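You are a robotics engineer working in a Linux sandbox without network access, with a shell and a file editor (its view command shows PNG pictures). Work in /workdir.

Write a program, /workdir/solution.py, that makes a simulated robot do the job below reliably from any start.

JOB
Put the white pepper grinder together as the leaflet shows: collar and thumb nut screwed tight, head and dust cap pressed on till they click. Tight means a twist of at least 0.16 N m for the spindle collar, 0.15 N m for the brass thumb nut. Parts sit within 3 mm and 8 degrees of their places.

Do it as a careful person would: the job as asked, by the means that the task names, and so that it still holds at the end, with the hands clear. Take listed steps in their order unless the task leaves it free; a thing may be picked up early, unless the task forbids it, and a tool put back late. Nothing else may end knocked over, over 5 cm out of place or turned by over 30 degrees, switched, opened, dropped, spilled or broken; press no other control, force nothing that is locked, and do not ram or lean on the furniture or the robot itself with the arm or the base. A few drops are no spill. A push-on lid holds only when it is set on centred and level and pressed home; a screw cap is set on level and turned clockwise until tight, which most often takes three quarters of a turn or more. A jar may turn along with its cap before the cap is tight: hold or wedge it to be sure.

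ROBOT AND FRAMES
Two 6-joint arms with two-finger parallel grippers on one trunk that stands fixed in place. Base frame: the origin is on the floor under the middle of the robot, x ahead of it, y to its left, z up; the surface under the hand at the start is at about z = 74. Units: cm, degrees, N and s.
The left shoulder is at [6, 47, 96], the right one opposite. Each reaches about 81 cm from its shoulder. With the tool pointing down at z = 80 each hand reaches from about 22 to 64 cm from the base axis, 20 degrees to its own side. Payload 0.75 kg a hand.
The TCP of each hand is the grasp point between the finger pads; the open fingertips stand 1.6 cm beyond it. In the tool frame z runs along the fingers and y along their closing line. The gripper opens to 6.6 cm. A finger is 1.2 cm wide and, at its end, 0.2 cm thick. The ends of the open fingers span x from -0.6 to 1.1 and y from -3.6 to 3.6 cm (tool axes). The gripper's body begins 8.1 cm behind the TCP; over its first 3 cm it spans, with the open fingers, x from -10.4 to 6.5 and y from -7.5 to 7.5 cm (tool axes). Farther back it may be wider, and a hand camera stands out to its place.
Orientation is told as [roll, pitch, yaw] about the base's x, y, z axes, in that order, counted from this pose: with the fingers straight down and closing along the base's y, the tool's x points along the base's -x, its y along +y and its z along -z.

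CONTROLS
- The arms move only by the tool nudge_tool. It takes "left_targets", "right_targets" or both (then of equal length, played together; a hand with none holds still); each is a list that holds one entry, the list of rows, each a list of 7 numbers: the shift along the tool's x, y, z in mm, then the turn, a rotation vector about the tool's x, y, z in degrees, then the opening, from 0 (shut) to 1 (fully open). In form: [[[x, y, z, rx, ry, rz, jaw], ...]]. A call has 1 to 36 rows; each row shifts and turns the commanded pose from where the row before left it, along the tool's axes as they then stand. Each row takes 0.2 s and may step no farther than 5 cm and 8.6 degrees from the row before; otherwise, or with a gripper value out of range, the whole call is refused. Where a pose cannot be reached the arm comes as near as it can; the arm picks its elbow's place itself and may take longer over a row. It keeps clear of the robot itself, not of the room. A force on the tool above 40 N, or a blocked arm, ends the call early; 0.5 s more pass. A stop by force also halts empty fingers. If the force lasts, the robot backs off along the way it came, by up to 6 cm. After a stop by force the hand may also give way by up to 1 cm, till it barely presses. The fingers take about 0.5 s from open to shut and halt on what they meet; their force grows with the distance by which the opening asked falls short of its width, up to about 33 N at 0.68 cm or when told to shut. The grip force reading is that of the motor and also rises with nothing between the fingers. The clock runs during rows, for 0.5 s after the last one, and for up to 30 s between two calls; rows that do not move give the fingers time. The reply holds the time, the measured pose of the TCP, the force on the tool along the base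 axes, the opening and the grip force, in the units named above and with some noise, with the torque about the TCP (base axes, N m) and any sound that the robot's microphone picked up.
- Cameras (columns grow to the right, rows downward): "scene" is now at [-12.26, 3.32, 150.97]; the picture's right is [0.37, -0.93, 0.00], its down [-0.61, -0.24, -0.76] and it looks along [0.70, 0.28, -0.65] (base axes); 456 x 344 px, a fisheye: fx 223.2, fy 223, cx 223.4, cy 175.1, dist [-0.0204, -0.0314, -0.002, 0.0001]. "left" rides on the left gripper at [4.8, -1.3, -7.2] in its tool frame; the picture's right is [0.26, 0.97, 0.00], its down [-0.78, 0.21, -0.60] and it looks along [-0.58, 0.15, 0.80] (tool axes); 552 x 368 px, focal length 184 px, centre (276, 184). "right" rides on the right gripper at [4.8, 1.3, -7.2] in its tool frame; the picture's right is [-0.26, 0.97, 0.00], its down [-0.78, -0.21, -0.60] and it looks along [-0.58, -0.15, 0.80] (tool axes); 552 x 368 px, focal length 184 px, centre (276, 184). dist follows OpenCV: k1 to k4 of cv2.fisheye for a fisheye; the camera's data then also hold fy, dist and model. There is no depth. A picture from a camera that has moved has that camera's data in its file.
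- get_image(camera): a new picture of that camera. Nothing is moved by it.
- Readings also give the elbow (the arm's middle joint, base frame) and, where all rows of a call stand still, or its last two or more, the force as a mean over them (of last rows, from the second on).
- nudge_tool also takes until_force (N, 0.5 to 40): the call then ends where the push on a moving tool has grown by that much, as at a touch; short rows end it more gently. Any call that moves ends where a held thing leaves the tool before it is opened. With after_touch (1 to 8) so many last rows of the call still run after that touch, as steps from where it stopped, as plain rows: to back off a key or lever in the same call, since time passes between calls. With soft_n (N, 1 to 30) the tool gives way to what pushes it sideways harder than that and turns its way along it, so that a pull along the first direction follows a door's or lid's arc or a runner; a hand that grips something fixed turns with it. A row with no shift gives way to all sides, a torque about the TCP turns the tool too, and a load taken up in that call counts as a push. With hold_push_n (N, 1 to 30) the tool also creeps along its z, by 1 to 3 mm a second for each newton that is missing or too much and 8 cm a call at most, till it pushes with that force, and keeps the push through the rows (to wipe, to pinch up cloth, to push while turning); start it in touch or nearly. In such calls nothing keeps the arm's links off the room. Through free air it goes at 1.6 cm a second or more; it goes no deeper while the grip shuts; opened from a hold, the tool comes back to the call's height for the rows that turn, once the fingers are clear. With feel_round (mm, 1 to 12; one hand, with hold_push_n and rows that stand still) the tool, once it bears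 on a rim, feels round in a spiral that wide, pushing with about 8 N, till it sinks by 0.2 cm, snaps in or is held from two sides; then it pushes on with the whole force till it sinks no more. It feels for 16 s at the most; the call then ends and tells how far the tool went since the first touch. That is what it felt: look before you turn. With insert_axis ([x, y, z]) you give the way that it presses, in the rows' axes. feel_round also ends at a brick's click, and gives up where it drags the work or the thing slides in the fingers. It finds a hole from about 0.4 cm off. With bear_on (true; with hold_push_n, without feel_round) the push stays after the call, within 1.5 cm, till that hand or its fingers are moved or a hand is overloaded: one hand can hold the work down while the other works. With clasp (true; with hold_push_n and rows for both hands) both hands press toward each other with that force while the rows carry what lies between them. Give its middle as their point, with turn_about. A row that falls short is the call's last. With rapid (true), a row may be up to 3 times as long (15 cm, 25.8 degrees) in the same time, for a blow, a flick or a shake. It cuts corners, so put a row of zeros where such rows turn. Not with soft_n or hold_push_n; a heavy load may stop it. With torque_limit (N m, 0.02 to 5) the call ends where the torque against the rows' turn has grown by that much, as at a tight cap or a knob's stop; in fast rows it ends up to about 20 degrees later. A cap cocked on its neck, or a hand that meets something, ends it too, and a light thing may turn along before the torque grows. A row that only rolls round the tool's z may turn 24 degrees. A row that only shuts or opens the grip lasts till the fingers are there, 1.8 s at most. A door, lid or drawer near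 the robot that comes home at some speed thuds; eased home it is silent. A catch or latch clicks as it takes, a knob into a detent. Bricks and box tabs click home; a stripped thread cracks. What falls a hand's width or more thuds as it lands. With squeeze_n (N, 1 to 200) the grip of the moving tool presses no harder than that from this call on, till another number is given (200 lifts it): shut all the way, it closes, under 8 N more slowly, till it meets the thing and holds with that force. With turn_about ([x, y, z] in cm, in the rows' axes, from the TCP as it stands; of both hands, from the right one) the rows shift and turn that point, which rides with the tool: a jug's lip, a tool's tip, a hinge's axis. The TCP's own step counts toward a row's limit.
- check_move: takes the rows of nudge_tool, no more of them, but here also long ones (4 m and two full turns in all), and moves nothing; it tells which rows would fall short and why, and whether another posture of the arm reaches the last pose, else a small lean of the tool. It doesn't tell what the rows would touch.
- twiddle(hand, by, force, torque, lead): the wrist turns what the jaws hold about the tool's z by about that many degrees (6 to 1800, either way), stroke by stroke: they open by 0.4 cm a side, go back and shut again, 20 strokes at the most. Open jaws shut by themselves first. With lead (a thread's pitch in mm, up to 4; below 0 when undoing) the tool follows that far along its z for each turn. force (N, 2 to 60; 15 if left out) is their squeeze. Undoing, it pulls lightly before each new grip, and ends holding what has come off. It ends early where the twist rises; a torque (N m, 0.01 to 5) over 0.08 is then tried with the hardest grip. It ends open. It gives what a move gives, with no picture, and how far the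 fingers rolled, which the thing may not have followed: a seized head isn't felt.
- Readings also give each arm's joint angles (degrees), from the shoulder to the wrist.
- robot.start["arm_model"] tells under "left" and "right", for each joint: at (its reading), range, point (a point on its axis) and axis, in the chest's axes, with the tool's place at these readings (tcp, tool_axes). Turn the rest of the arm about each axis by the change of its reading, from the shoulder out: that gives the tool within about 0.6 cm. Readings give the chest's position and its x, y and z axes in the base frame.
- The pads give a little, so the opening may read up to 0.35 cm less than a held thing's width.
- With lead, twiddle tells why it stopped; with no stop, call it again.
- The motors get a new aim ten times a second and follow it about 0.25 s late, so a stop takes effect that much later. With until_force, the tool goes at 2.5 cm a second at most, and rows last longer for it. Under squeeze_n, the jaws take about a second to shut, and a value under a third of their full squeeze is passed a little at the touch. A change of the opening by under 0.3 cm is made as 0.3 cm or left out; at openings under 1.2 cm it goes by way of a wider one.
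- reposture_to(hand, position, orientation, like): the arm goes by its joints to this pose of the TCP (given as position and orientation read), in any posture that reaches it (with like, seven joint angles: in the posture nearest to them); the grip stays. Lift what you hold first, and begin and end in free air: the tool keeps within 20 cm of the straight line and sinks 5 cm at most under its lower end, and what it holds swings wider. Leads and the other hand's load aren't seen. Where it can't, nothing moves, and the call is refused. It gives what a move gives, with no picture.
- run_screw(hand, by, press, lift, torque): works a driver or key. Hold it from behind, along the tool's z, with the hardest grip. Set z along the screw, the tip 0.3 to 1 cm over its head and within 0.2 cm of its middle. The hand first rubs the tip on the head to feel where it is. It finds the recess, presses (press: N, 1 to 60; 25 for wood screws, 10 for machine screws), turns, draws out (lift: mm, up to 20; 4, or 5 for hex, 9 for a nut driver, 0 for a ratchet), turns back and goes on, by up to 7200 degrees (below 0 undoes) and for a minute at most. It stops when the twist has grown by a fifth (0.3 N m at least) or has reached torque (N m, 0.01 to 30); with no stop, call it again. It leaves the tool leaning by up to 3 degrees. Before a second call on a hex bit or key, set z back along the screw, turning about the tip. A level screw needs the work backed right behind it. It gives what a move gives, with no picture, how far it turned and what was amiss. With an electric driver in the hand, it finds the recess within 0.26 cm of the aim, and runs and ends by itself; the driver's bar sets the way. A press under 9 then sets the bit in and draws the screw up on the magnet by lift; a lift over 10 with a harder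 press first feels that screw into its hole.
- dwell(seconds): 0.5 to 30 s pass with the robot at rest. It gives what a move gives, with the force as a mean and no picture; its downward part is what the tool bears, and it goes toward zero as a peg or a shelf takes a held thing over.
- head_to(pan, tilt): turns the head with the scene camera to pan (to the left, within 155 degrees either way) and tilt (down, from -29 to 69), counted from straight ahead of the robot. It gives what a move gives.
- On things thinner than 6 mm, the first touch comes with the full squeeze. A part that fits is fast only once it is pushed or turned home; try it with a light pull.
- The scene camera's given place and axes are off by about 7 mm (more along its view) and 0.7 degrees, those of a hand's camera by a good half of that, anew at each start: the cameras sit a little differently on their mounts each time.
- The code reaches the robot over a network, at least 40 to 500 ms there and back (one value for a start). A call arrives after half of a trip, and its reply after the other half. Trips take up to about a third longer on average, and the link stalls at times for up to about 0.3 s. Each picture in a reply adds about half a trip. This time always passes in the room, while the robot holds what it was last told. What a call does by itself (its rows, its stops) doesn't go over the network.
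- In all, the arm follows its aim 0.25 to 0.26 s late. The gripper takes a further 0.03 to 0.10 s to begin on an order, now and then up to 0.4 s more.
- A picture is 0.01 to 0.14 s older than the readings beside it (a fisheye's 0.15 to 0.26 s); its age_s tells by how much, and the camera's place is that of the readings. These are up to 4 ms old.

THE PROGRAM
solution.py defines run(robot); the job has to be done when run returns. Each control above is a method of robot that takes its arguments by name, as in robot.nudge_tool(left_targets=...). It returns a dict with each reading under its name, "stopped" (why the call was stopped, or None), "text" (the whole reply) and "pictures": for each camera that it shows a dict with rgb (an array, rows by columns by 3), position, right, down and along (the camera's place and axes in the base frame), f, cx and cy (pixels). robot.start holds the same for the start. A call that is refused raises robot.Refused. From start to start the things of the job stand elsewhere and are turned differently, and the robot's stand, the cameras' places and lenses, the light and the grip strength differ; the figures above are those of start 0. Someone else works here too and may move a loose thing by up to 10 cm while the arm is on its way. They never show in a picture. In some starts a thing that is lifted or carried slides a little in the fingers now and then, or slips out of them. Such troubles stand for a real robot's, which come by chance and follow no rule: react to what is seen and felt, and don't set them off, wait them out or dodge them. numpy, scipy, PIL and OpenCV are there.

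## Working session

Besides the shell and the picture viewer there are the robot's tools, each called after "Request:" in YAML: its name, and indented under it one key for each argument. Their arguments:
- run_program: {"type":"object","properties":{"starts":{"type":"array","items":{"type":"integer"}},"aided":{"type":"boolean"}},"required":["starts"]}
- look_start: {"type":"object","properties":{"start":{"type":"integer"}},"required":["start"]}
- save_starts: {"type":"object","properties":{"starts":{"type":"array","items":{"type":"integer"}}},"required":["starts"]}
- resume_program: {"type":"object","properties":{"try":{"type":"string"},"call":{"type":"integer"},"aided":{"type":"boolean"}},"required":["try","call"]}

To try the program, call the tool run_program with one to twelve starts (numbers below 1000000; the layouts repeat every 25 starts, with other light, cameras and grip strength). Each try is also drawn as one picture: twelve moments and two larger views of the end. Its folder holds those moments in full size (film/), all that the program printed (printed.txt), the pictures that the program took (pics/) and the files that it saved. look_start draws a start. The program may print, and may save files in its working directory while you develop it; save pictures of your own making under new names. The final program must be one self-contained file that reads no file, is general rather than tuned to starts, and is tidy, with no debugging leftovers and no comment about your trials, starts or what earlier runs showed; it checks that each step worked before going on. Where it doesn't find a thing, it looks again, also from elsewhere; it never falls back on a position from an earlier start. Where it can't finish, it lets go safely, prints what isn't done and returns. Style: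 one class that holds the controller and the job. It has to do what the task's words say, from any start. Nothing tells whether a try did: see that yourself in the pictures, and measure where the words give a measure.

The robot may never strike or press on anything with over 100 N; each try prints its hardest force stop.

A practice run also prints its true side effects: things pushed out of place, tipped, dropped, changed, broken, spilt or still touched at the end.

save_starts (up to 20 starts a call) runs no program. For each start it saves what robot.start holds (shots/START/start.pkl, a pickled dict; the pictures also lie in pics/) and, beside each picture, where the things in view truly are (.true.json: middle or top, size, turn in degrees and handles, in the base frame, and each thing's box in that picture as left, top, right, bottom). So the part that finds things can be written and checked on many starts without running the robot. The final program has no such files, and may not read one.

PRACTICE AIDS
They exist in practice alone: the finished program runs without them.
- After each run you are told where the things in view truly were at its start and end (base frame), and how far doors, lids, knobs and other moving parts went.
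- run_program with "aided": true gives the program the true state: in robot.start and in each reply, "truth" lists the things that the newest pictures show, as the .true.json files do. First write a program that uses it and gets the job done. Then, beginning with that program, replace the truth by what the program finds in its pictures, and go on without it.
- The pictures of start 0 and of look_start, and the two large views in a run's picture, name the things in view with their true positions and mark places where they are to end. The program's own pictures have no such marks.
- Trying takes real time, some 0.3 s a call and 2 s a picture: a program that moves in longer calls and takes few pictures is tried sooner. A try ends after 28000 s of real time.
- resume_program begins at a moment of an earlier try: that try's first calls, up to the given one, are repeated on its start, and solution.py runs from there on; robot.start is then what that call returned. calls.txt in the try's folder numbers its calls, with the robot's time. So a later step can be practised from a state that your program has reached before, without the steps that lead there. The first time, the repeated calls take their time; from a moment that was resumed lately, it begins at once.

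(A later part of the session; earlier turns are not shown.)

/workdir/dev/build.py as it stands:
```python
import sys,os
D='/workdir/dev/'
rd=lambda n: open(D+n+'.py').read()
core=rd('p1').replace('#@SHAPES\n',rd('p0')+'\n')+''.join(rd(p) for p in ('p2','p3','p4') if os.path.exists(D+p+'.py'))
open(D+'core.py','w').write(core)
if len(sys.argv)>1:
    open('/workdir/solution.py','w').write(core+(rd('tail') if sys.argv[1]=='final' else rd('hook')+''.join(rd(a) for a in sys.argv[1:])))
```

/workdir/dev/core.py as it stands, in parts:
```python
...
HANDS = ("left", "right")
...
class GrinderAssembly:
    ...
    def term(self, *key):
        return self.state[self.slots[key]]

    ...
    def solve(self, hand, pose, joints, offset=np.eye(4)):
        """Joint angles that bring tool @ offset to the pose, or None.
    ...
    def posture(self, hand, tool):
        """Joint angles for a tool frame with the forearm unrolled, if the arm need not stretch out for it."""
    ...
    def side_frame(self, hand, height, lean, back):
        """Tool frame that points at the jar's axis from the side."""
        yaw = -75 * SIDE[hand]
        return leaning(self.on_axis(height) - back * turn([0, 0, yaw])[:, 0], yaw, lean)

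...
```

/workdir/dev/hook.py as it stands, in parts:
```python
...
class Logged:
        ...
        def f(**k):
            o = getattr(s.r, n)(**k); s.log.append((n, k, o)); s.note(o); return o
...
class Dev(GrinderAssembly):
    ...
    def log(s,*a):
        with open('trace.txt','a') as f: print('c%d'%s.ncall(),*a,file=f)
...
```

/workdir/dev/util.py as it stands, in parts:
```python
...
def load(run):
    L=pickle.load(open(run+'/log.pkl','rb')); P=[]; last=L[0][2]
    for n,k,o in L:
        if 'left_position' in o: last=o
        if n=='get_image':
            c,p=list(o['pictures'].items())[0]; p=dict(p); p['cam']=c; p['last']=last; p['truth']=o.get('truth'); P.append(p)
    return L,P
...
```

Request:
run_program:
  starts: [100,101,102,103,104,105,106,107,108,109,110,111]
  aided: true

```text
start 100: the program ran to its end; ended at 1263 s after 586 calls; force stops 0; side effects: none; picture: runs/028_start100/film.png
truly, at the start (base frame, cm): white pepper jar middle [47.6, -5.7, 78.8], turned 24.0 degrees; coil spring middle [54.1, 26.9, 74.9], turned 74.0 degrees; cone burr middle [61.8, 24.7, 75.2], turned 74.0 degrees; ring burr middle [59.4, 16.5, 75.5], turned 74.0 degrees; spindle collar middle [51.8, 18.7, 77.7], turned 74.0 degrees; grinder head middle [54.3, -23.6, 76.2], turned 105.0 degrees; brass thumb nut middle [60.3, -30.8, 75.1], turned 105.0 degrees; dust cap middle [62.5, -21.4, 75.9], turned 105.0 degrees; teal tray middle [56.7, 21.4, 74.7], turned -106.0 degrees; purple tray middle [59.2, -26.4, 74.7], turned -75.0 degrees
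truly, at the end (base frame, cm): white pepper jar middle [33.5, 1.0, 78.8], turned 45.0 degrees; spindle collar middle [33.5, 1.0, 85.7], turned 47.0 degrees; grinder head middle [33.5, 1.0, 86.1], turned 139.0 degrees; dust cap middle [33.5, 1.0, 88.5], turned 141.0 degrees; teal tray middle [56.7, 21.4, 74.7], turned -106.0 degrees; purple tray middle [59.2, -26.4, 74.7], turned -75.0 degrees
nut: the left hand cannot reach [32.  5. 81.]
nut: the left hand cannot reach [33.  0. 91.]
nut: the left hand does not get to [33.  1. 91.]
Not done: []
collar:0.28 head:snap3 nut:0.34 cap:snap2 grip 33.7

start 101: the program ran to its end; ended at 836 s after 441 calls; force stops 0; side effects: none; picture: runs/028_start101/film.png
truly, at the start (base frame, cm): white pepper jar middle [52.8, 5.3, 78.8], turned -92.0 degrees; coil spring middle [52.2, 25.5, 74.9], turned 89.0 degrees; cone burr middle [60.2, 25.3, 75.2], turned 89.0 degrees; ring burr middle [60.0, 16.8, 75.5], turned 89.0 degrees; spindle collar middle [52.0, 17.0, 77.7], turned 89.0 degrees; grinder head middle [51.5, -21.2, 76.2], turned 89.0 degrees; brass thumb nut middle [55.4, -29.8, 75.1], turned 89.0 degrees; dust cap middle [60.0, -21.4, 75.9], turned 89.0 degrees; purple tray middle [55.5, -25.3, 74.7], turned -91.0 degrees; teal tray middle [56.1, 20.9, 74.7], turned -91.0 degrees
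truly, at the end (base frame, cm): white pepper jar middle [33.7, 0.4, 78.8], turned -106.0 degrees; cone burr middle [33.7, 0.4, 87.3], turned 52.0 degrees; ring burr middle [33.7, 0.4, 86.3], turned 60.0 degrees; spindle collar middle [33.7, 0.4, 85.7], turned 66.0 degrees; grinder head middle [33.7, 0.4, 86.2], turned 118.0 degrees; brass thumb nut middle [33.7, 0.4, 89.4], turned 173.0 degrees; dust cap middle [60.0, -21.4, 75.9], turned 89.0 degrees; purple tray middle [55.5, -25.3, 74.7], turned -91.0 degrees; teal tray middle [56.1, 20.9, 74.7], turned -91.0 degrees
nut: the left hand cannot reach [32.  4. 81.]
nut: the left hand cannot reach [34.  0. 91.]
nut: the left hand cannot reach [34.  0. 92.]
nut: the left hand cannot reach [34.  0. 92.]
nut: the left hand does not get to [34.  0. 91.]
Not done: ['nut', 'cap']
collar:0.27 head:snap3 grip 33.7

start 102: the program ran to its end; ended at 1190 s after 533 calls; force stops 4, the hardest at 50 N; side effects: grinder collar is still touched; picture: runs/028_start102/film.png
truly, at the start (base frame, cm): white pepper jar middle [53.7, 13.4, 78.8], turned 86.0 degrees; cone burr middle [63.2, 36.8, 75.2], turned 62.0 degrees; ring burr middle [59.2, 29.2, 75.5], turned 62.0 degrees; spindle collar middle [52.2, 33.0, 77.7], turned 62.0 degrees; grinder head middle [51.8, -10.0, 76.2], turned 81.0 degrees; brass thumb nut middle [54.4, -19.0, 75.1], turned 81.0 degrees; dust cap middle [60.2, -11.4, 75.9], turned 81.0 degrees; purple tray middle [55.1, -14.6, 74.7], turned -99.0 degrees; teal tray middle [57.6, 34.6, 74.7], turned -118.0 degrees
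truly, at the end (base frame, cm): white pepper jar middle [39.7, -18.5, 88.2], turned 27.0 degrees; spindle collar middle [41.6, -17.5, 94.7], turned -16.0 degrees; grinder head middle [42.0, -17.0, 95.7], turned 71.0 degrees; dust cap middle [60.2, -11.4, 75.9], turned 81.0 degrees; purple tray middle [55.1, -14.6, 74.7], turned -99.0 degrees; teal tray middle [57.6, 34.6, 74.7], turned -118.0 degrees; leaflet middle [83.0, 8.5, 87.3], turned -90.0 degrees
head: the head does not go on
head: the head does not go on
head: the left hand cannot reach [ 49.  26. 110.]
head: the jar is nowhere to be seen
head: the jar is nowhere to be seen
Not done: ['head', 'nut', 'cap']
collar:0.27 head:NOSNAP head:NOSNAP grip 32.8

start 103: the program ran to its end; ended at 1263 s after 606 calls; force stops 1, the hardest at 40 N; side effects: none; picture: runs/028_start103/film.png
truly, at the start (base frame, cm): white pepper jar middle [50.1, 9.2, 78.8], turned 85.0 degrees; cone burr middle [61.9, 36.1, 75.2], turned 72.0 degrees; ring burr middle [59.3, 28.0, 75.5], turned 72.0 degrees; spindle collar middle [51.7, 30.4, 77.7], turned 72.0 degrees; grinder head middle [50.5, -12.4, 76.2], turned 88.0 degrees; brass thumb nut middle [54.1, -21.0, 75.1], turned 88.0 degrees; dust cap middle [58.9, -12.7, 75.9], turned 88.0 degrees; purple tray middle [54.3, -16.5, 74.7], turned -92.0 degrees; teal tray middle [56.7, 33.0, 74.7], turned -108.0 degrees
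truly, at the end (base frame, cm): white pepper jar middle [33.5, 0.3, 78.8], turned 63.0 degrees; cone burr middle [33.5, 0.4, 87.2], turned 4.0 degrees; spindle collar middle [33.5, 0.3, 85.7], turned 29.0 degrees; grinder head middle [33.5, 0.4, 86.2], turned 108.0 degrees; dust cap middle [58.9, -12.7, 75.9], turned 88.0 degrees; purple tray middle [54.3, -16.5, 74.7], turned -92.0 degrees; teal tray middle [56.7, 33.0, 74.7], turned -108.0 degrees; leaflet middle [81.1, 8.7, 87.3], turned -90.0 degrees
spring: the spring is not seated
nut: the left hand cannot reach [32.  4. 81.]
nut: the jar is not where it was
nut: the left hand cannot reach [33. 18. 92.]
nut: the left hand does not get to [33.  0. 91.]
nut: the left hand cannot reach [33.  0. 91.]
Not done: ['nut', 'cap']
collar:0.31 head:snap3 grip 33.8

start 104: the program ran to its end; ended at 1674 s after 730 calls; force stops 0; side effects: none; picture: runs/028_start104/film.png
truly, at the start (base frame, cm): white pepper jar middle [54.6, -4.8, 78.8], turned 180.0 degrees; cone burr middle [59.2, 23.9, 75.2], turned 92.0 degrees; ring burr middle [59.5, 15.4, 75.5], turned 92.0 degrees; spindle collar middle [51.5, 15.1, 77.7], turned 92.0 degrees; grinder head middle [50.0, -25.4, 76.2], turned 101.0 degrees; brass thumb nut middle [55.5, -33.1, 75.1], turned 101.0 degrees; dust cap middle [58.4, -23.9, 75.9], turned 101.0 degrees; teal tray middle [55.4, 19.2, 74.7], turned -88.0 degrees
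truly, at the end (base frame, cm): white pepper jar middle [32.9, 1.3, 78.8], turned -150.0 degrees; spindle collar middle [32.9, 1.3, 85.7], turned 67.0 degrees; grinder head middle [32.9, 1.3, 86.1], turned 137.0 degrees; dust cap middle [32.9, 1.3, 88.5], turned 142.0 degrees; purple tray middle [54.7, -28.6, 74.7], turned -79.0 degrees; teal tray middle [55.4, 19.2, 74.7], turned -88.0 degrees; leaflet middle [79.1, -14.2, 87.3], turned -91.0 degrees
spring: the spring is not seated
nut: the left hand cannot reach [32.  5. 81.]
nut: the left hand cannot reach [33.  1. 91.]
nut: the left hand does not get to [33.  1. 91.]
cap: the right hand does not get to [ 58. -24.  80.]
cap: the right hand does not get to [33.  1. 90.]
Not done: []
collar:0.40 head:snap3 nut:0.29 cap:snap1 grip 33.6

start 105: the program ran to its end; ended at 930 s after 456 calls; force stops 0; side effects: none; picture: runs/028_start105/film.png
truly, at the start (base frame, cm): white pepper jar middle [48.8, 2.8, 78.8], turned 168.0 degrees; cone burr middle [60.2, 28.9, 75.2], turned 89.0 degrees; ring burr middle [60.1, 20.4, 75.5], turned 89.0 degrees; spindle collar middle [52.1, 20.5, 77.7], turned 89.0 degrees; grinder head middle [52.2, -23.0, 76.2], turned 103.0 degrees; brass thumb nut middle [57.9, -30.4, 75.1], turned 103.0 degrees; dust cap middle [60.4, -21.1, 75.9], turned 103.0 degrees; teal tray middle [56.1, 24.4, 74.7], turned -91.0 degrees
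truly, at the end (base frame, cm): white pepper jar middle [32.8, -0.5, 78.8], turned 152.0 degrees; cone burr middle [32.8, -0.5, 87.2], turned 51.0 degrees; ring burr middle [32.9, -0.5, 86.2], turned 56.0 degrees; spindle collar middle [32.8, -0.5, 85.7], turned 43.0 degrees; grinder head middle [32.8, -0.5, 86.1], turned 135.0 degrees; brass thumb nut middle [32.9, -0.4, 89.4], turned -158.0 degrees; dust cap middle [60.4, -21.1, 75.9], turned 103.0 degrees; purple tray middle [56.9, -26.0, 74.7], turned -77.0 degrees; teal tray middle [56.1, 24.4, 74.7], turned -91.0 degrees; leaflet middle [80.2, -2.4, 87.3], turned -90.0 degrees
nut: the left hand cannot reach [32.  4. 81.]
nut: the jar is not where it was
nut: the left hand cannot reach [33. 19. 91.]
nut: the left hand cannot reach [31.  4. 85.]
nut: the left hand does not get to [33. -0. 91.]
Not done: ['nut', 'cap']
collar:0.32 head:snap4 grip 33.6

start 106: the program ran to its end; ended at 953 s after 446 calls; force stops 0; side effects: none; picture: runs/028_start106/film.png
truly, at the start (base frame, cm): white pepper jar middle [49.6, 8.9, 78.8], turned -19.0 degrees; coil spring middle [52.2, 36.1, 74.9], turned 85.0 degrees; cone burr middle [60.2, 35.4, 75.2], turned 85.0 degrees; ring burr middle [59.4, 27.0, 75.5], turned 85.0 degrees; spindle collar middle [51.5, 27.6, 77.7], turned 85.0 degrees; grinder head middle [51.8, -13.6, 76.2], turned 95.0 degrees; brass thumb nut middle [56.5, -21.7, 75.1], turned 95.0 degrees; dust cap middle [60.2, -12.8, 75.9], turned 95.0 degrees; teal tray middle [55.8, 31.3, 74.7], turned -95.0 degrees; purple tray middle [56.1, -17.2, 74.7], turned -85.0 degrees
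truly, at the end (base frame, cm): white pepper jar middle [33.7, -0.3, 78.8], turned -38.0 degrees; coil spring middle [52.2, 36.1, 74.9], turned 85.0 degrees; cone burr middle [60.2, 35.4, 75.2], turned 85.0 degrees; ring burr middle [59.4, 27.0, 75.5], turned 85.0 degrees; spindle collar middle [51.5, 27.6, 77.7], turned 85.0 degrees; grinder head middle [51.8, -13.6, 76.2], turned 95.0 degrees; brass thumb nut middle [56.5, -21.7, 75.1], turned 95.0 degrees; dust cap middle [60.2, -12.8, 75.9], turned 95.0 degrees; purple tray middle [56.1, -17.2, 74.7], turned -85.0 degrees; teal tray middle [55.8, 31.3, 74.7], turned -95.0 degrees; leaflet middle [80.8, -1.5, 87.3], turned -93.0 degrees
collar: the collar cannot be picked up
collar: the collar cannot be picked up
collar: the collar cannot be picked up
collar: the collar cannot be picked up
collar: the collar cannot be picked up
Not done: ['collar', 'spring', 'cone', 'ring', 'head', 'nut', 'cap']
grip 33.2

start 107: the program ran to its end; ended at 1602 s after 795 calls; force stops 0; side effects: none; picture: runs/028_start107/film.png
truly, at the start (base frame, cm): white pepper jar middle [55.7, 3.5, 78.8], turned 169.0 degrees; cone burr middle [61.4, 27.6, 75.2], turned 76.0 degrees; ring burr middle [59.3, 19.3, 75.5], turned 76.0 degrees; spindle collar middle [51.5, 21.3, 77.7], turned 76.0 degrees; grinder head middle [50.3, -22.7, 76.2], turned 91.0 degrees; brass thumb nut middle [54.4, -31.2, 75.1], turned 91.0 degrees; dust cap middle [58.8, -22.6, 75.9], turned 91.0 degrees; purple tray middle [54.3, -26.7, 74.7], turned -89.0 degrees
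truly, at the end (base frame, cm): white pepper jar middle [38.8, 8.1, 76.5], turned 161.0 degrees; spindle collar middle [41.0, 14.6, 76.5], turned -18.0 degrees; grinder head middle [41.1, 15.1, 76.5], turned 162.0 degrees; brass thumb nut middle [66.7, 14.3, 75.1], turned -84.0 degrees; dust cap middle [58.8, -22.6, 75.9], turned 91.0 degrees; teal tray middle [56.6, 24.5, 74.7], turned -103.0 degrees; purple tray middle [54.3, -26.7, 74.7], turned -89.0 degrees; leaflet middle [81.3, -6.0, 87.3], turned -88.0 degrees
nut: the left hand cannot reach [32.  4. 81.]
nut: the jar is not where it was
nut: the jar cannot be picked up
nut: the jar is nowhere to be seen
nut: the jar is nowhere to be seen
Not done: ['nut', 'cap']
collar:0.28 head:snap3 grip 33.7

start 108: the program ran to its end; ended at 1006 s after 513 calls; force stops 0; side effects: none; picture: runs/028_start108/film.png
truly, at the start (base frame, cm): white pepper jar middle [57.3, -2.9, 78.8], turned -79.0 degrees; coil spring middle [52.7, 35.3, 74.9], turned 76.0 degrees; ring burr middle [58.5, 25.1, 75.5], turned 76.0 degrees; spindle collar middle [50.7, 27.1, 77.7], turned 76.0 degrees; grinder head middle [50.6, -17.0, 76.2], turned 93.0 degrees; brass thumb nut middle [55.0, -25.2, 75.1], turned 93.0 degrees; dust cap middle [59.1, -16.5, 75.9], turned 93.0 degrees; purple tray middle [54.8, -20.7, 74.7], turned -87.0 degrees
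truly, at the end (base frame, cm): white pepper jar middle [33.9, -0.2, 76.5], turned -16.0 degrees; cone burr middle [31.6, -8.3, 76.4], turned -16.0 degrees; ring burr middle [31.8, -7.3, 76.3], turned -18.0 degrees; spindle collar middle [32.0, -6.8, 76.5], turned -16.0 degrees; grinder head middle [31.9, -7.2, 76.5], turned 165.0 degrees; brass thumb nut middle [28.0, -10.1, 74.7], turned -78.0 degrees; dust cap middle [59.1, -16.5, 75.9], turned 93.0 degrees; purple tray middle [54.8, -20.7, 74.7], turned -87.0 degrees; teal tray middle [55.5, 30.0, 74.7], turned -104.0 degrees
collar: the jar is not where it was
nut: the left hand cannot reach [32.  5. 81.]
nut: the left hand cannot reach [33.  1. 91.]
nut: the left hand does not get to [33.  1. 91.]
nut: the left hand does not get to [33.  0. 90.]
nut: the jar is not where it was
Not done: ['nut', 'cap']
collar:0.02 collar:0.52 head:snap3 grip 33.9

start 109: the program ran to its end; ended at 476 s after 277 calls; force stops 0; side effects: grinder collar is still touched; picture: runs/028_start109/film.png
truly, at the start (base frame, cm): white pepper jar middle [57.1, -0.7, 78.8], turned -96.0 degrees; cone burr middle [62.0, 36.8, 75.2], turned 65.0 degrees; ring burr middle [58.3, 29.2, 75.5], turned 65.0 degrees; spindle collar middle [51.1, 32.6, 77.7], turned 65.0 degrees; grinder head middle [52.0, -12.8, 76.2], turned 92.0 degrees; brass thumb nut middle [56.4, -21.2, 75.1], turned 92.0 degrees; dust cap middle [60.5, -12.5, 75.9], turned 92.0 degrees; purple tray middle [56.2, -16.7, 74.7], turned -88.0 degrees; teal tray middle [56.4, 34.5, 74.7], turned -115.0 degrees
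truly, at the end (base frame, cm): white pepper jar middle [25.7, -1.0, 78.8], turned -75.0 degrees; coil spring middle [54.8, 40.3, 74.9], turned 65.0 degrees; cone burr middle [62.0, 36.8, 75.2], turned 65.0 degrees; ring burr middle [58.3, 29.2, 75.5], turned 65.0 degrees; spindle collar middle [40.7, 19.5, 94.7], turned 52.0 degrees; grinder head middle [52.0, -12.8, 76.2], turned 92.0 degrees; brass thumb nut middle [56.4, -21.2, 75.1], turned 92.0 degrees; dust cap middle [60.5, -12.5, 75.9], turned 92.0 degrees; purple tray middle [56.2, -16.7, 74.7], turned -88.0 degrees; teal tray middle [56.4, 34.5, 74.7], turned -115.0 degrees; leaflet middle [81.9, 6.3, 87.3], turned -88.0 degrees
collar: the jar is not where it was
collar: the jar cannot be picked up
collar: the jar cannot be picked up
collar: the jar cannot be picked up
collar: the right hand does not get to [25. -1. 80.]
Not done: ['collar', 'spring', 'cone', 'ring', 'head', 'nut', 'cap']
grip 33.7

start 110: the program ran to its end; ended at 964 s after 529 calls; force stops 0; side effects: none; picture: runs/028_start110/film.png
truly, at the start (base frame, cm): white pepper jar middle [61.0, 8.2, 78.8], turned 67.0 degrees; cone burr middle [60.6, 35.3, 75.2], turned 82.0 degrees; ring burr middle [59.4, 26.9, 75.5], turned 82.0 degrees; spindle collar middle [51.5, 28.0, 77.7], turned 82.0 degrees; grinder head middle [52.3, -9.6, 76.2], turned 73.0 degrees; brass thumb nut middle [53.7, -18.9, 75.1], turned 73.0 degrees; dust cap middle [60.5, -12.1, 75.9], turned 73.0 degrees; purple tray middle [55.0, -14.6, 74.7], turned -107.0 degrees; teal tray middle [56.0, 31.4, 74.7], turned -98.0 degrees
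truly, at the end (base frame, cm): white pepper jar middle [33.3, -0.8, 78.8], turned 43.0 degrees; cone burr middle [33.3, -0.9, 87.2], turned 36.0 degrees; spindle collar middle [33.3, -0.8, 85.7], turned 41.0 degrees; grinder head middle [33.3, -0.8, 86.1], turned 92.0 degrees; brass thumb nut middle [33.3, -0.8, 89.4], turned -102.0 degrees; dust cap middle [64.2, -15.3, 75.9], turned 70.0 degrees; teal tray middle [56.0, 31.4, 74.7], turned -98.0 degrees; purple tray middle [59.1, -17.9, 74.7], turned -110.0 degrees; leaflet middle [81.3, 7.9, 87.3], turned -88.0 degrees
nut: the nut has slipped out of the hand
nut: the nut has slipped out of the hand
nut: the nut has slipped out of the hand
nut: the left hand cannot reach [31.  7. 82.]
nut: the left hand cannot reach [31.  7. 82.]
Not done: ['nut', 'cap']
collar:0.37 head:snap4 grip 27.5

start 111: the program crashed; ended at 1630 s after 914 calls; force stops 17, the hardest at 47 N; side effects: none; picture: runs/028_start111/film.png
truly, at the start (base frame, cm): white pepper jar middle [58.5, 12.7, 78.8], turned 124.0 degrees; cone burr middle [62.4, 35.9, 75.2], turned 68.0 degrees; ring burr middle [59.3, 28.0, 75.5], turned 68.0 degrees; spindle collar middle [51.8, 30.9, 77.7], turned 68.0 degrees; grinder head middle [52.0, -13.4, 76.2], turned 96.0 degrees; brass thumb nut middle [56.9, -21.4, 75.1], turned 96.0 degrees; dust cap middle [60.5, -12.5, 75.9], turned 96.0 degrees; teal tray middle [57.0, 33.2, 74.7], turned -112.0 degrees
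truly, at the end (base frame, cm): white pepper jar middle [33.5, -2.0, 78.8], turned 113.0 degrees; spindle collar middle [33.5, -2.0, 85.7], turned 43.0 degrees; grinder head middle [33.5, -2.0, 86.2], turned 135.0 degrees; brass thumb nut middle [33.5, -2.0, 89.4], turned 147.0 degrees; dust cap middle [60.5, -12.5, 75.9], turned 96.0 degrees; purple tray middle [56.4, -17.0, 74.7], turned -84.0 degrees; teal tray middle [57.0, 33.2, 74.7], turned -112.0 degrees
is not where it was
nut: the left hand does not get to [33.  2. 82.]
nut: the left hand cannot reach [31.  6. 82.]
collar:0.43 head:NOSNAP head:NOSNAP head:NOSNAP head:NOSNAP head:NOSNAP head:NOSNAP head:NOSNAP head:snap4 grip 29.7
Traceback (most recent call last):
  File "solution.py", line 1256, in assemble
    self.fit(name)
    ~~~~~~~~^^^^^^
  File "solution.py", line 1308, in fit
    s.check(n+str(s.ncall()),False); s.log('=== FIT',n); super().fit(n); s.log('=== DONE',n,s.rel(n))
                                                         ~~~~~~~~~~~^^^
  File "solution.py", line 1233, in fit
    self.screw(hand, name)
    ~~~~~~~~~~^^^^^^^^^^^^
  File "solution.py", line 1185, in screw
    self.hold_jar(OTHER[hand])
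    ~~~~~~~~~~~~~^^^^^^^^^^^^^
  File "solution.py", line 1143, in hold_jar
    self.move(hand, self.side_frame(hand, 6.3 + rise, 85, back), step)
    ~~~~~~~~~^^^^^^^^^^^^^^^^^^^^^^^^^^^^^^^^^^^^^^^^^^^^^^^^^^^^^^^^^
  File "solution.py", line 360, in move
    stopped = self.follow(hand, self.path(hand, pose, step, offset))
                                ~~~~~~~~~^^^^^^^^^^^^^^^^^^^^^^^^^^
  File "solution.py", line 333, in path
    raise Trouble(f"the {hand} hand cannot reach {np.round(pose[:3, 3])}")
<run_path>.Trouble: the left hand cannot reach [31.  6. 82.]

During handling of the above exception, another exception occurred:

Traceback (most recent call last):
  File "solution.py", line 1357, in run
    try: g.assemble()
         ~~~~~~~~~~^^
  File "solution.py", line 1260, in assemble
    self.clear_hands()
    ~~~~~~~~~~~~~~~~^^
  File "solution.py", line 1248, in clear_hands
    self.park(hand)
    ~~~~~~~~~^^^^^^
  File "solution.py", line 852, in park
    self.rise(hand)
    ~~~~~~~~~^^^^^^
  File "solution.py", line 847, in rise
    self.move(hand, shifted(tool, [0, 0, 86 - tool[2, 3]]), step=1.2)
    ~~~~~~~~~^^^^^^^^^^^^^^^^^^^^^^^^^^^^^^^^^^^^^^^^^^^^^^^^^^^^^^^^
  File "solution.py", line 360, in move
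    stopped = self.follow(hand, self.path(hand, pose, step, offset))
                                ~~~~~~~~~^^^^^^^^^^^^^^^^^^^^^^^^^^
  File "solution.py", line 333, in path
    raise Trouble(f"the {hand} hand cannot reach {np.round(pose[:3, 3])}")
<run_path>.Trouble: the left hand cannot reach [34. 11. 86.]
```

```bash
cd /workdir; cat > dev/ld.py <<'E'
from off import *
import glob
def ck(run,part,i=0):
    fs=sorted(glob.glob('/workdir/runs/%s/ck_%s*.pkl'%(run,part)),key=lambda f:int(''.join(c for c in f.split('ck_')[1] if c.isdigit())))
    d,t=pickle.load(open(fs[i],'rb')); g=GrinderAssembly.__new__(GrinderAssembly); g.__dict__.update(d); g.truth=t; g.file=fs[i]; return g
E
cat > dev/t8.py <<'E'
from ld import *
for st in (100,101,105,107,108,110):
    g=ck('028_start%d'%st,'nut')
    if st==100: print(g.model['left']['range'].T,g.model['right']['range'].T)
    for h in HANDS:
        print(st,h,'joint cal',g.term(h,'joint'),g.term(h,'base'))
        q=g.posture(h,g.side_frame(h,12.5,60,10)); print('   watch',q)
        for a in ((8.3,85,8),(7.1,85,4.4),(6.4,85,.9)):
            r=g.solve(h,g.side_frame(h,*a),q); print('   ',r); q=q if r is None else r
E
python dev/t8.py
```

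```text
[[-175. -104.    2. -175. -105. -175.]
 [ 175.   70.  178.  175.  126.  175.]] [[-175. -104.    2. -175. -105. -175.]
 [ 175.   70.  178.  175.  126.  175.]]
100 left joint cal [-0.37 -0.14 -0.24  2.15  0.31 -1.75] [0.02 0.15 0.05 0.15 0.18 0.23]
   watch [ 45.65  17.04 134.79 -47.9  -37.09  24.91]
    [ 45.02  42.92 130.66 -33.31 -79.18   5.13]
    [ 48.36  46.34 123.12 -30.36 -75.35   6.76]
    [ 51.01  49.06 115.68 -28.25 -70.89   8.45]
100 right joint cal [-0.11  0.01 -0.05  0.34 -0.8   0.21] [-0.27  0.08  0.08  0.01  0.09 -0.08]
   watch [ 45.85  17.71 133.4  -45.62 -35.78  23.  ]
    [ 45.21  43.17 129.39 -30.79 -77.75   3.42]
    [ 48.44  46.68 121.75 -27.98 -73.89   5.  ]
    [ 51.01  49.49 114.22 -25.98 -69.4    6.64]
101 left joint cal [ 0.11  0.11  0.1  -1.7  -0.15 -1.01] [-0.23 -0.39  0.16  0.33 -0.02 -0.05]
   watch [ 44.2   17.37 134.03 -44.65 -37.34  24.45]
    [ 43.71  43.1  129.73 -29.88 -78.99   4.77]
    [ 47.09  46.51 122.2  -26.89 -75.17   6.41]
    [ 49.78  49.24 114.77 -24.76 -70.71   8.1 ]
101 right joint cal [ 0.11  0.06  0.06  0.37 -2.86  2.15] [-0.69 -0.38 -0.01 -0.01  0.08  0.06]
   watch [ 44.64  18.02 132.22 -47.75 -33.24  22.75]
    [ 43.99  43.02 128.28 -31.91 -74.53   2.27]
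    [ 47.24  46.61 120.67 -29.1  -70.74   3.83]
    [ 49.85  49.5  113.14 -27.11 -66.31   5.48]
105 left joint cal [ 0.36  0.03 -0.42 -6.25  0.57  1.06] [-0.54 -0.7  -0.12  0.53 -0.08 -0.22]
   watch [ 43.2   17.1  134.1  -41.66 -37.61  23.69]
    [ 42.8   42.58 130.02 -25.96 -78.92   3.2 ]
    [ 46.22  46.03 122.51 -22.96 -75.14   4.82]
    [ 48.93  48.78 115.09 -20.81 -70.73   6.51]
105 right joint cal [-0.23 -0.11 -0.12  1.12 -0.99 -3.97] [ 0.19  0.36  0.01  0.13  0.35 -0.15]
   watch [ 45.16  16.66 135.32 -46.95 -35.98  26.7 ]
    [ 44.35  42.76 131.24 -32.54 -78.38   6.81]
    [ 47.75  46.19 123.75 -29.53 -74.61   8.46]
    [ 50.46  48.9  116.37 -27.37 -70.18  10.14]
107 left joint cal [-0.22  0.09 -0.04  2.14  1.24 -3.14] [-0.09  0.26  0.06  0.25  0.03  0.12]
   watch [ 46.12  17.58 133.71 -47.21 -37.9   26.44]
    [ 45.63  43.11 129.36 -32.49 -79.74   7.04]
    [ 48.84  46.59 121.75 -29.69 -75.85   8.63]
    [ 51.39  49.38 114.24 -27.69 -71.33  10.27]
107 right joint cal [-0.03  0.23 -0.07 -1.37  3.07 -0.58] [ 0.04  0.33 -0.06 -0.21 -0.12 -0.02]
   watch [ 44.99  16.17 135.1  -44.98 -40.25  24.4 ]
    [ 44.4   42.21 131.23 -29.78 -82.64   4.03]
    [ 47.79  45.63 123.73 -26.79 -78.85   5.65]
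    [ 50.47  48.34 116.34 -24.65 -74.4    7.33]
108 left joint cal [-0.01  0.23 -0.32  0.79 -0.31 -4.13] [-0.13 -0.44  0.17  0.22  0.04  0.02]
   watch [ 44.42  16.86 135.92 -46.   -37.79  25.97]
    [ 43.92  43.18 131.32 -32.2  -79.88   6.92]
    [ 47.37  46.49 123.84 -29.11 -76.05   8.62]
    [ 50.1   49.12 116.48 -26.9  -71.57  10.34]
108 right joint cal [-0.02 -0.04 -0.8  -0.39  0.07  1.61] [-0.43 -0.33  0.01 -0.01  0.61 -0.03]
   watch [ 46.27  17.66 133.4  -44.85 -35.23  21.77]
    [ 45.49  42.67 129.43 -29.84 -77.01   2.07]
    [ 48.61  46.26 121.75 -27.15 -73.14   3.6 ]
    [ 51.11  49.16 114.16 -25.26 -68.65   5.2 ]
110 left joint cal [ 0.39  0.12 -0.41 -4.28 -0.27  1.73] [-0.67 -0.25  0.09  0.09  0.31 -0.25]
   watch [ 43.92  17.78 133.37 -42.64 -36.55  22.24]
    [ 43.26  43.1  129.19 -27.5  -77.94   2.2 ]
    [ 46.57  46.62 121.61 -24.62 -74.14   3.8 ]
    [ 49.21  49.44 114.12 -22.57 -69.7    5.49]
110 right joint cal [-0.04 -0.13 -0.32  1.82 -2.46 -0.99] [-0.22  0.05 -0.1   0.16  0.24 -0.02]
   watch [ 44.67  17.04 134.73 -48.09 -34.5   24.16]
    [ 43.92  42.91 130.76 -33.34 -76.62   4.16]
    [ 47.31  46.38 123.23 -30.36 -72.85   5.78]
    [ 50.    49.13 115.8  -28.22 -68.44   7.46]
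```

```bash
cd /workdir; cat > dev/jl.py <<'E'
import pickle,sys,numpy as np
np.set_printoptions(precision=1,suppress=True,linewidth=200)
L=pickle.load(open('/workdir/runs/%s/log.pkl'%sys.argv[1],'rb')); h=sys.argv[2]; base=int(sys.argv[5]) if len(sys.argv)>5 else 0
for i in range(int(sys.argv[3]),int(sys.argv[4])+1):
    n,k,o=L[i-base]
    if h+'_targets' in k: print(i,len(k[h+'_targets'][0]),np.array(o[h+'_position']),np.array(o[h+'_orientation']),'q',np.array(o[h+'_joint angles'])[[0,1,3,4,5,6]],'F',np.array(o[h+'_force']),'T',o[h+'_torque'][2],'w',o[h+'_grip_width'],o['stopped'] or '')
E
grep -n 'FIT' runs/028_start100/trace.txt | cut -c1-40| tr '\n' ';'; python dev/jl.py 028_start100 left 270 400
```

```text
14:c12 === FIT jar;31:c39 === FIT collar;71:c157 === FIT spring;91:c192 === FIT cone;113:c233 === FIT ring;133:c267 === FIT head;158:c310 === FIT nut;180:c356 === FIT nut;189:c379 === FIT nut;196:c406 === FIT nut;223:c533 === FIT cap;281 17 [40.2 14.1 87.9] [  9.2 -42.7 -56.5] q [ 44.2  13.4 122.1 -34.6   1.4  25.6] F [-0.5 -2.9  2.8] T 0.19 w 6.6 
326 15 [46.1 23.9 98.5] [17.6 -9.7 -8.7] q [ 38.4  21.   77.7 -20.2  82.3  34.1] F [-14.1  10.5  -4.2] T -0.1 w 6.6 
327 25 [39.9 12.9 87.5] [ 10.3 -42.6 -59.7] q [ 45.4  14.9 120.9 -40.9   0.8  30.4] F [ 8.7 -8.9 -5.3] T 0.22 w 6.6 
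345 15 [45.8 23.6 98.1] [ 17.6  -9.5 -10. ] q [ 38.9  20.8  78.9 -20.1  81.3  33.5] F [-12.5  10.   -4.9] T -0.12 w 6.6 
346 25 [39.5 12.9 87.2] [ 10.4 -41.9 -60.3] q [ 45.7  14.9 121.4 -34.3   1.1  23.5] F [ 7.7 -8.1 -5.9] T 0.1 w 6.6 
348 14 [41.2 14.2 84.5] [ 16.4 -58.  -60.1] q [  44.1   22.8  129.9 -174.9   32.1  167.2] F [ 3.3 -2.8  7.1] T 0.06 w 6.6 
354 9 [45.4 25.4 86.8] [ 34.5 -25.4 -40. ] q [ 44.   19.1 114.7 -61.4  42.2  58.2] F [ 0.6  2.1 -8.7] T -0.26 w 6.6 
355 3 [45.4 25.3 86.8] [ 34.5 -25.5 -40. ] q [ 44.   19.1 114.6 -61.4  42.3  58.2] F [ 0.3  2.  -7.3] T -0.24 w 6.6 
356 17 [46.6 23.3 99.2] [26.4 -3.1 -3.8] q [ 39.8  31.7  60.9 -23.3 100.5  35. ] F [-11.7   9.1  -2.7] T 0.1 w 6.6 
367 34 [ 48.4  24.8 101.2] [37.1  0.1  8.1] q [ 37.7  48.1  31.2 -30.7 125.   33.3] F [-22.1  17.6  -7.5] T -0.15 w 6.6 
368 19 [ 48.6  24.9 100.9] [-24.6 -29.3 141.8] q [ 37.5  49.1  30.2 -31.2 125.4 160. ] F [ 4.3 -2.4  2.5] T 0.06 w 6.6 
370 10 [ 48.7  25.  100.9] [-25.  -29.5 141.8] q [ 37.5  49.1  30.2 -31.6 125.4 159.6] F [-6.7  5.4 -2.8] T -0.1 w 6.6 
371 3 [ 48.7  25.  100.9] [-25.  -29.5 141.8] q [ 37.5  49.1  30.2 -31.6 125.4 159.6] F [-7.4  5.5 -2.2] T -0.09 w 6.6 
372 27 [39.8 19.1 93. ] [  3.8 -17.2 -28.8] q [ 43.1  10.1 104.5 -10.2  50.1  20.3] F [10.  -9.8 -1.1] T 0.03 w 6.6 
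389 22 [35.5  0.2 90.4] [  3.4  -1.8 -25.2] q [59.2 45.4 49.4 -3.8 85.7 34.3] F [-11.   20.2  -3.4] T -0.02 w 6.6 
390 19 [35.4  0.1 90.3] [ -3.1  -1.9 100.4] q [ 59.2  45.9  48.5  -3.6  86.2 159.7] F [-12.7  21.7  -3. ] T -0.07 w 6.6 
392 7 [35.3 -0.1 89.5] [ -3.9  -0.4 101.5] q [ 59.5  44.8  52.1  -3.8  82.2 161.4] F [ 14.5 -21.9   3.8] T 0.04 w 6.58 
393 8 [34.6 -0.2 89.1] [ -2.9  -0.7 100.4] q [ 59.9  44.7  53.1  -2.9  81.9 160.6] F [ 14.3 -22.5   0.5] T 0.0 w 6.6 
394 7 [34.1 -0.3 89.2] [ -2.6  -0.6 100.1] q [ 60.3  44.3  53.7  -2.7  81.7 160.7] F [ 11.1 -18.   -0.3] T 0.0 w 6.6 
395 7 [34.2 -0.1 89.4] [ -2.4  -0.7 100.1] q [ 60.   43.9  54.1  -2.5  81.9 160.4] F [ 13.  -21.8  -0.6] T -0.02 w 6.6 
396 4 [34.6 -0.4 89.6] [ -3.1  -0.2 100.1] q [ 59.9  44.5  52.6  -3.   82.1 160.4] F [-11.2  19.4  -2.2] T 0.03 w 6.6 
397 3 [34.6 -0.4 89.6] [ -3.1  -0.2 100.1] q [ 59.9  44.5  52.5  -3.   82.1 160.4] F [-11.5  17.6  -2. ] T 0.01 w 6.6 
398 7 [35.1 -1.1 93.8] [ -3.7   1.4 100.1] q [ 59.9  44.6  44.3  -3.   88.5 160. ] F [-9.7 17.7 -6.4] T 0.04 w 6.6 
399 27 [38.3 19.2 93.4] [  3.  -17.3 -29.5] q [ 44.1   7.6 107.1  -9.5  49.7  20.1] F [ 10.5 -11.4   0.4] T 0.12 w 6.6 
```

```bash
cd /workdir; python - <<'E'
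import pickle,glob
L=pickle.load(open('runs/028_start100/log.pkl','rb'))
print(L[281][2]['text'])
E
python dev/jl.py 028_start100 right 30 70; python dev/jl.py 028_start100 left 150 281 | tail -8;  grep -h EVENT runs/028*/trace.txt | grep -v 'heard: snap' | sed 's/^c[0-9]* //; s/row [0-9]*//; s/\] \[[-0-9].*//' | sort | uniq -c | sort -rn | cut -c1-260 | head -30
```

```text
time: 569.6
left_position: [40.24, 14.05, 87.94]
left_orientation: [9.2, -42.7, -56.5]
left_force: [-0.5, -2.9, 2.8]
left_torque: [0.28, 0.13, 0.19]
left_grip_width: 6.6
left_grip_force: 0.0
left_joint angles: [44.2, 13.4, 0.0, 122.1, -34.6, 1.4, 25.6]
left_elbow: [15.09, 38.11, 123.79]
left hand out of reach, approached as far as the arm can: row 9 (row 9: the arm can't take that pose from this posture; short by 0.6 cm and 2.0 degrees)
right_position: [41.44, -10.63, 78.87]
right_orientation: [-1.3, -19.8, 47.3]
right_force: [7.1, 6.9, -5.6]
right_torque: [-0.13, 0.06, 0.02]
right_grip_width: 4.83
right_grip_force: 32.8
right_joint angles: [46.1, 33.8, 0.0, 98.0, -1.7, 28.5, 0.3]
right_elbow: [21.01, -31.41, 117.59]
left joints allow a turn about the tool's z of: [340.0, -190.0]
chest position: [-0.01, -0.01, 96.0]
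chest axes: [[1.0, 0.0, 0.0], [0.0, 1.0, 0.0], [0.0, 0.0, 1.0]]
head pan, tilt: [13.5, 51.0]
30 15 [33.  -0.5 82. ] [ -0.7 -44.3  60.8] q [ 59.9  30.1 109.1   1.4  -3.4  -2.1] F [-6.3 -9.7  0.9] T -0.09 w 4.78 
32 6 [33.  -0.5 80.8] [ -0.6 -45.   60.6] q [ 60.   31.8 109.4   1.4  -6.3  -1.8] F [1.6 1.2 3.4] T 0.03 w 4.78 
33 7 [33.1 -0.1 80.1] [ -0.9 -46.   61. ] q [ 60.   33.4 108.9   1.2  -8.3  -1.9] F [ -3.3 -10.    7.3] T 0.01 w 4.78 
34 4 [33.1 -0.1 80.1] [ -0.9 -46.   60.9] q [ 60.1  33.5 108.9   2.2  -8.3  -2.8] F [-0.4 -3.9 -3.3] T 0.05 w 4.78 
35 3 [33.2 -0.1 80.1] [ -0.9 -45.9  60.7] q [ 60.1  33.4 108.8   3.1  -8.2  -3.6] F [ 0.9 -0.3  0. ] T 0.07 w 6.58 
37 14 [30.6 -4.6 87.9] [ -1.  -46.7  61.4] q [ 59.9  15.5 120.9  -1.1  -3.1   0. ] F [ 5.6  8.6 -8.1] T 0.01 w 6.58 
39 12 [ 40.2 -19.2  93.2] [ -0.4 -15.2  30.7] q [ 40.4  10.6 102.7  -3.7  51.9  11.7] F [-0.6  0.3 -8.6] T 0.03 w 6.58 
54 17 [30.6 -9.4 86.4] [ -0.6 -59.5  75.8] q [ 46.2  17.4 133.9 -45.  -36.1  22.9] F [1.3 2.7 5.2] T -0.24 w 6.58 
257 3 [33.1  0.4 91.7] [  1.2 -20.4 -59.8] q [60.4 26.2 83.  -1.8 50.5  1.6] F [-1.3  0.3  3.7] T 0.0 w 3.35 
260 7 [33.1  0.5 90.7] [  1.2 -20.6 -59.8] q [60.3 26.8 84.3 -1.8 48.5  1.6] F [ 0.8 -2.6  5.9] T 0.0 w 3.35 
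261 16 [33.   0.3 87.5] [  1.  -20.7 -59.9] q [60.3 29.3 86.5 -1.6 43.6  1.4] F [ 1.3 -1.8  9.9] T 0.08 w 3.35 
262 4 [33.   0.4 87.6] [  1.  -20.6 -59.9] q [60.3 29.3 86.5 -1.6 43.7  1.4] F [-3.3  4.2 -2.7] T 0.0 w 3.35 
263 3 [33.1  0.3 87.6] [  0.9 -20.7 -59.9] q [60.3 29.3 86.4 -1.5 43.7  1.3] F [-3.4  6.5 -1.6] T -0.02 w 5.45 
264 10 [33.2  0.4 92.8] [  1.3 -20.6 -59.7] q [60.3 25.7 81.8 -1.8 52.   1.6] F [-0.9  1.4 -8.5] T -0.02 w 5.45 
267 11 [39.6 18.9 93.2] [  0.9 -15.9 -30.2] q [ 41.7  10.1 103.8  -5.1  50.9  14.3] F [ 11.2 -10.9  -1.3] T -0.02 w 5.45 
281 17 [40.2 14.1 87.9] [  9.2 -42.7 -56.5] q [ 44.2  13.4 122.1 -34.6   1.4  25.6] F [-0.5 -2.9  2.8] T 0.19 w 6.6 
     63 EVENT nudge_tool ['right_targets'] ['stops so far: 17, the hardest at 47 N'
     61 EVENT nudge_tool ['right_targets'] ['stops so far: 4, the hardest at 50 N'
     48 EVENT nudge_tool ['left_targets'] ['stops so far: 1'
     46 EVENT nudge_tool ['right_targets'] ['stops so far: 1'
     36 EVENT nudge_tool ['left_targets'] ['stops so far: 4, the hardest at 50 N'
     28 EVENT nudge_tool ['left_targets'] ['stops so far: 17, the hardest at 47 N'
     23 EVENT nudge_tool ['right_targets'] ['stops so far: 5, the hardest at 44 N'
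     15 EVENT nudge_tool ['right_targets'] ['stops so far: 10, the hardest at 47 N'
     13 EVENT nudge_tool ['right_targets'] ['stops so far: 2, the hardest at 46 N'
     12 EVENT nudge_tool ['right_targets'] ['stops so far: 2, the hardest at 42 N'
     12 EVENT nudge_tool ['right_targets'] ['stops so far: 12, the hardest at 47 N'
     12 EVENT nudge_tool ['left_targets'] ['stopped in  (left hand): the torque grew by the amount asked; the commanded pose is now the measured one'
     11 EVENT nudge_tool ['right_targets'] ['stops so far: 8, the hardest at 47 N'
     10 EVENT nudge_tool ['right_targets'] ['stops so far: 14, the hardest at 47 N'
      7 EVENT nudge_tool ['right_targets'] ['stops so far: 1, the hardest at 40 N'
      4 EVENT nudge_tool ['left_targets'] ['stops so far: 1, the hardest at 40 N'
      4 EVENT nudge_tool ['left_targets'] ["left hand out of reach, approached as far as the arm can:  (row 9: the arm can't take that pose from this posture; short by 0.5 cm and 2.0 degrees)"
      3 EVENT nudge_tool ['right_targets'] ['stopped in  (right hand): the held thing left the tool; the commanded pose is now the measured one'
      3 EVENT nudge_tool ['left_targets'] ['stops so far: 10, the hardest at 47 N'
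      2 EVENT nudge_tool ['right_targets'] ['stops so far: 1, the hardest at 40 N', 'stopped in  (right hand): the force on the tool passed its limit at 40 N (the readings are from after the stop); the commanded pose is now the measured one'
      2 EVENT nudge_tool ['right_targets'] ["right hand out of reach, approached as far as the arm can:  (row 3: the arm would meet the robot's body; short by 0.3 cm and 0.0 degrees)"
      2 EVENT nudge_tool ['left_targets'] ['left hand out of reach, approached as far as the arm can:  (row 1: joint 5 at its end (1 is at the shoulder); short by 2.3 cm and 7.0 degrees)', 'stops so far: 4, the hardest at 50 N'
      2 EVENT nudge_tool ['left_targets'] ['left hand out of reach, approached as far as the arm can:  (row 1: joint 5 at its end (1 is at the shoulder); short by 2.0 cm and 8.0 degrees)'
      2 EVENT nudge_tool ['left_targets'] ['left hand out of reach, approached as far as the arm can:  (row 1: joint 5 at its end (1 is at the shoulder); short by 2.0 cm and 7.0 degrees)'
      2 EVENT nudge_tool ['left_targets'] ['left hand out of reach, approached as far as the arm can:  (row 11: joint 4 at its end (1 is at the shoulder); short by 1.1 cm and 6.0 degrees)'
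      2 EVENT nudge_tool ['left_targets'] ["left hand out of reach, approached as far as the arm can:  (row 9: the arm can't take that pose from this posture; short by 0.9 cm and 3.0 degrees)"
      1 EVENT nudge_tool ['right_targets'] ['the right forearm leant on something, up to 7 N', 'stops so far: 1'
      1 EVENT nudge_tool ['right_targets'] ['the right forearm leant on something, up to 17 N', 'stops so far: 1', 'stopped in  (right hand): the arm was blocked; the commanded pose is now the measured one'
      1 EVENT nudge_tool ['right_targets'] ['stops so far: 9, the hardest at 47 N', 'stopped in  (right hand): the force on the tool passed its limit at 41 N (the readings are from after the stop); the commanded pose is now the measured one'
      1 EVENT nudge_tool ['right_targets'] ['stops so far: 8, the hardest at 47 N', 'stopped in  (right hand): the force on the tool passed its limit at 47 N (the readings are from after the stop); the commanded pose is now the measured one'
```

```bash
cd /workdir; sed -n '/FIT head/,$p' runs/028_start102/trace.txt | grep -v "\['stops so far[^']*'\]" | head -42 | cut -c1-200; echo; sed -n '/FIT head/,$p' runs/028_start111/trace.txt | grep -v "\['stops so far[^']*'\]" | head -30 | cut -c1-200
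```

```text
c285 === FIT head
c286 grip ('right', 'head') [38.94 20.  ]
c288 look right v79 head 0.59/0 nut 0.69/0 cap 0.83/0
c290 look right v80 head 0.57/2 nut 0.59/1 cap 0.77/1
c292 look right v81 head 0.46/2 nut 0.42/0 cap 0.76/0
c297 look right v82 head 0.46/1 nut 0.44/2 cap 0.72/2
c298 take right head True 4.88 32.2 [ 51.24 -10.45  74.4 ] (array([ 51.8, -10. ,  74.4]), 0)
c302 EVENT nudge_tool ['left_targets'] ["left hand out of reach, approached as far as the arm can: row 9 (row 9: the arm can't take that pose from this posture; short by 1.0 cm and 3.0 degrees)"] [-1.
c303 look left v83 collar 0.45/3 jar 0.31/1
c305 look right v84 head 0.49/0 cone 0.65/1 ring 0.60/0 collar 0.49/2 nut 0.82/0 cap 0.71/0 jar 0.26/0
c307 look right v85 head 0.53/0 cone 0.53/0 ring 0.64/0 collar 0.45/4 !jar 0.07/1
c308 look left v86 collar 0.51/0 jar 0.28/1
c313 look right v87 head 0.53/0 ring 0.73/1 collar 0.48/1 jar 0.35/1
c314 look left v88 collar 0.54/0 jar 0.31/1
c317 look right v89 head 0.53/0 ring 0.74/1 collar 0.48/1 jar 0.30/1
c318 look left v90 collar 0.53/0 jar 0.37/0
c321 look right v91 head 0.53/0 ring 0.76/0 collar 0.46/1 jar 0.29/1
c322 look left v92 collar 0.56/0 jar 0.39/1
c322 aligned head [ 0.05 -0.04 15.46] (array([ 0.1,  0. , 15.4]), 1, 'jar', array([33.9, -0.1, 74. ]), 0)
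c323 lower head to 14.20 [ 0.03  0.2  14.43] [1.7, 0.4, 4.6]
c324 lower head to 10.65 [ 0.15  0.33 11.17] [-0.5, 0.4, 8.0]
c325 lower head to 10.45 [ 0.2   0.39 10.99] [-2.0, -3.1, 6.6]
c326 look right v93 cone 0.68/2 head 0.41/5 collar 0.54/3 jar 0.28/1
c327 look left v94 collar 0.49/2 jar 0.33/0
c333 EVENT nudge_tool ['right_targets'] ['stops so far: 1, the hardest at 40 N', 'stopped in row 4 (right hand): the force on the tool passed its limit at 40 N (the readings are from after the stop); 
c334 EVENT nudge_tool ['right_targets'] ['stops so far: 2, the hardest at 46 N', 'stopped in row 5 (right hand): the force on the tool passed its limit at 46 N (the readings are from after the stop); 
c334 snap head False 7 [-0.82 -1.27  8.84] [3.5, 5.8, -3.3]
c337 look right v95 !head 0.19/8 !ring 0.33/9 !collar 0.29/6 !jar 0.00/0
c338 look left v96 collar 0.40/2 !jar 0.02/1
c339 look right v97 !head 0.20/5 !cone 0.34/1 !ring 0.23/7 !collar 0.31/29 !jar 0.00/0
c340 look left v98 collar 0.42/4 !jar 0.01/1
c341 look right v99 !head 0.17/3 !cone 0.29/0 !ring 0.24/3 !collar 0.21/2 !jar 0.00/0
c342 look left v100 collar 0.47/5 !jar 0.03/2
c347 look right v101 !head 0.16/3 !ring 0.36/2 !collar 0.22/14 !jar 0.00/0
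c348 look left v102 collar 0.43/1 !jar 0.02/0
c349 look right v103 !head 0.28/21 !ring 0.33/5 !collar 0.22/19 !jar 0.00/0
c350 look left v104 collar 0.44/3 !jar 0.01/0
c351 look right v105 !head 0.34/19 !ring 0.31/6 !collar 0.18/16 !jar 0.00/0
c352 look left v106 collar 0.48/6 !jar 0.03/0
c352 aligned head [-0.03  0.04 15.46] (array([-0.3, -0.2, 10.8]), 7, 'jar', array([34.4,  0.1, 80.6]), 4)
c353 lower head to 14.21 [ 0.    0.05 14.5 ] [0.1, 1.8, 3.0]
c354 lower head to 10.66 [ 0.11  0.15 11.03] [-0.5, 1.6, 1.9]

c580 === FIT head
c581 grip ('right', 'head') [36.66 20.  ]
c583 look right v192 head 0.59/1 nut 0.74/0 cap 0.83/0
c585 look right v193 head 0.59/4 nut 0.67/0 cap 0.79/0
c587 look right v194 head 0.48/2 nut 0.62/0 cap 0.74/1
c590 look right v195 head 0.47/4 nut 0.65/1 cap 0.67/2
c591 take right head True 4.84 29.2 [ 51.67 -12.93  74.39] (array([ 52. , -13.3,  74.4]), 0)
c596 look left v196 cone 0.64/0 ring 0.58/3 collar 0.47/2 head 0.47/0 jar 0.59/4
c598 look right v197 head 0.52/0 cone 0.60/2 ring 0.55/1 collar 0.47/2 nut 0.81/0 cap 0.74/0
c600 look right v198 head 0.51/0 cone 0.39/2 ring 0.67/1 collar 0.43/2
c601 look left v199 cone 0.47/0 ring 0.60/1 collar 0.49/4 head 0.56/1 jar 0.59/2
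c606 look right v200 head 0.52/0 ring 0.87/1 collar 0.44/1 !jar 0.18/0
c607 look left v201 cone 0.68/0 ring 0.65/0 collar 0.51/3 head 0.57/2 jar 0.55/2
c612 look right v202 head 0.52/0 ring 0.77/1 collar 0.44/1 !jar 0.19/0
c613 look left v203 cone 0.66/0 ring 0.66/0 collar 0.47/2 head 0.58/1 jar 0.64/1
c618 look right v204 head 0.52/0 ring 0.90/1 collar 0.46/2 jar 0.24/0
c619 look left v205 ring 0.67/1 cone 0.68/1 collar 0.54/1 head 0.59/1 jar 0.59/0
c619 aligned head [-0.03 -0.05 15.32] (array([-0.1, -0.2, 15.2]), 1, 'jar', array([33.8, -1. , 74. ]), 0)
c620 lower head to 14.20 [ 0.    0.04 14.15] [0.9, 1.6, 4.8]
c621 lower head to 10.65 [ 0.18  0.19 11.14] [0.0, 0.2, 9.4]
c627 EVENT nudge_tool ['right_targets'] ['stops so far: 1, the hardest at 40 N', 'stopped in row 1 (right hand): the force on the tool passed its limit at 40 N (the readings are from after the stop); 
c628 EVENT nudge_tool ['right_targets'] ['stops so far: 2, the hardest at 42 N', 'stopped in row 6 (right hand): the force on the tool passed its limit at 42 N (the readings are from after the stop); 
c628 snap head False 7 [-0.91 -1.63  9.56] [-0.7, 0.5, -1.0]
c631 look right v206 !head 0.14/5 ring 0.65/0 collar 0.44/2 jar 0.21/0
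c632 look left v207 ring 0.63/1 cone 0.56/0 collar 0.49/4 !head 0.14/3 jar 0.60/1
c633 look right v208 !head 0.15/7 ring 0.68/0 collar 0.44/1 jar 0.24/0
c634 look left v209 ring 0.62/1 cone 0.61/0 collar 0.50/2 !head 0.22/21 jar 0.64/0
c635 look right v210 head 0.39/19 cone 0.56/1 ring 0.61/0 collar 0.42/1 !jar 0.15/0
c636 look left v211 ring 0.62/0 cone 0.59/0 collar 0.50/3 head 0.63/3 jar 0.63/0
c641 look right v212 head 0.47/3 ring 0.77/0 collar 0.57/2 !jar 0.07/0
```

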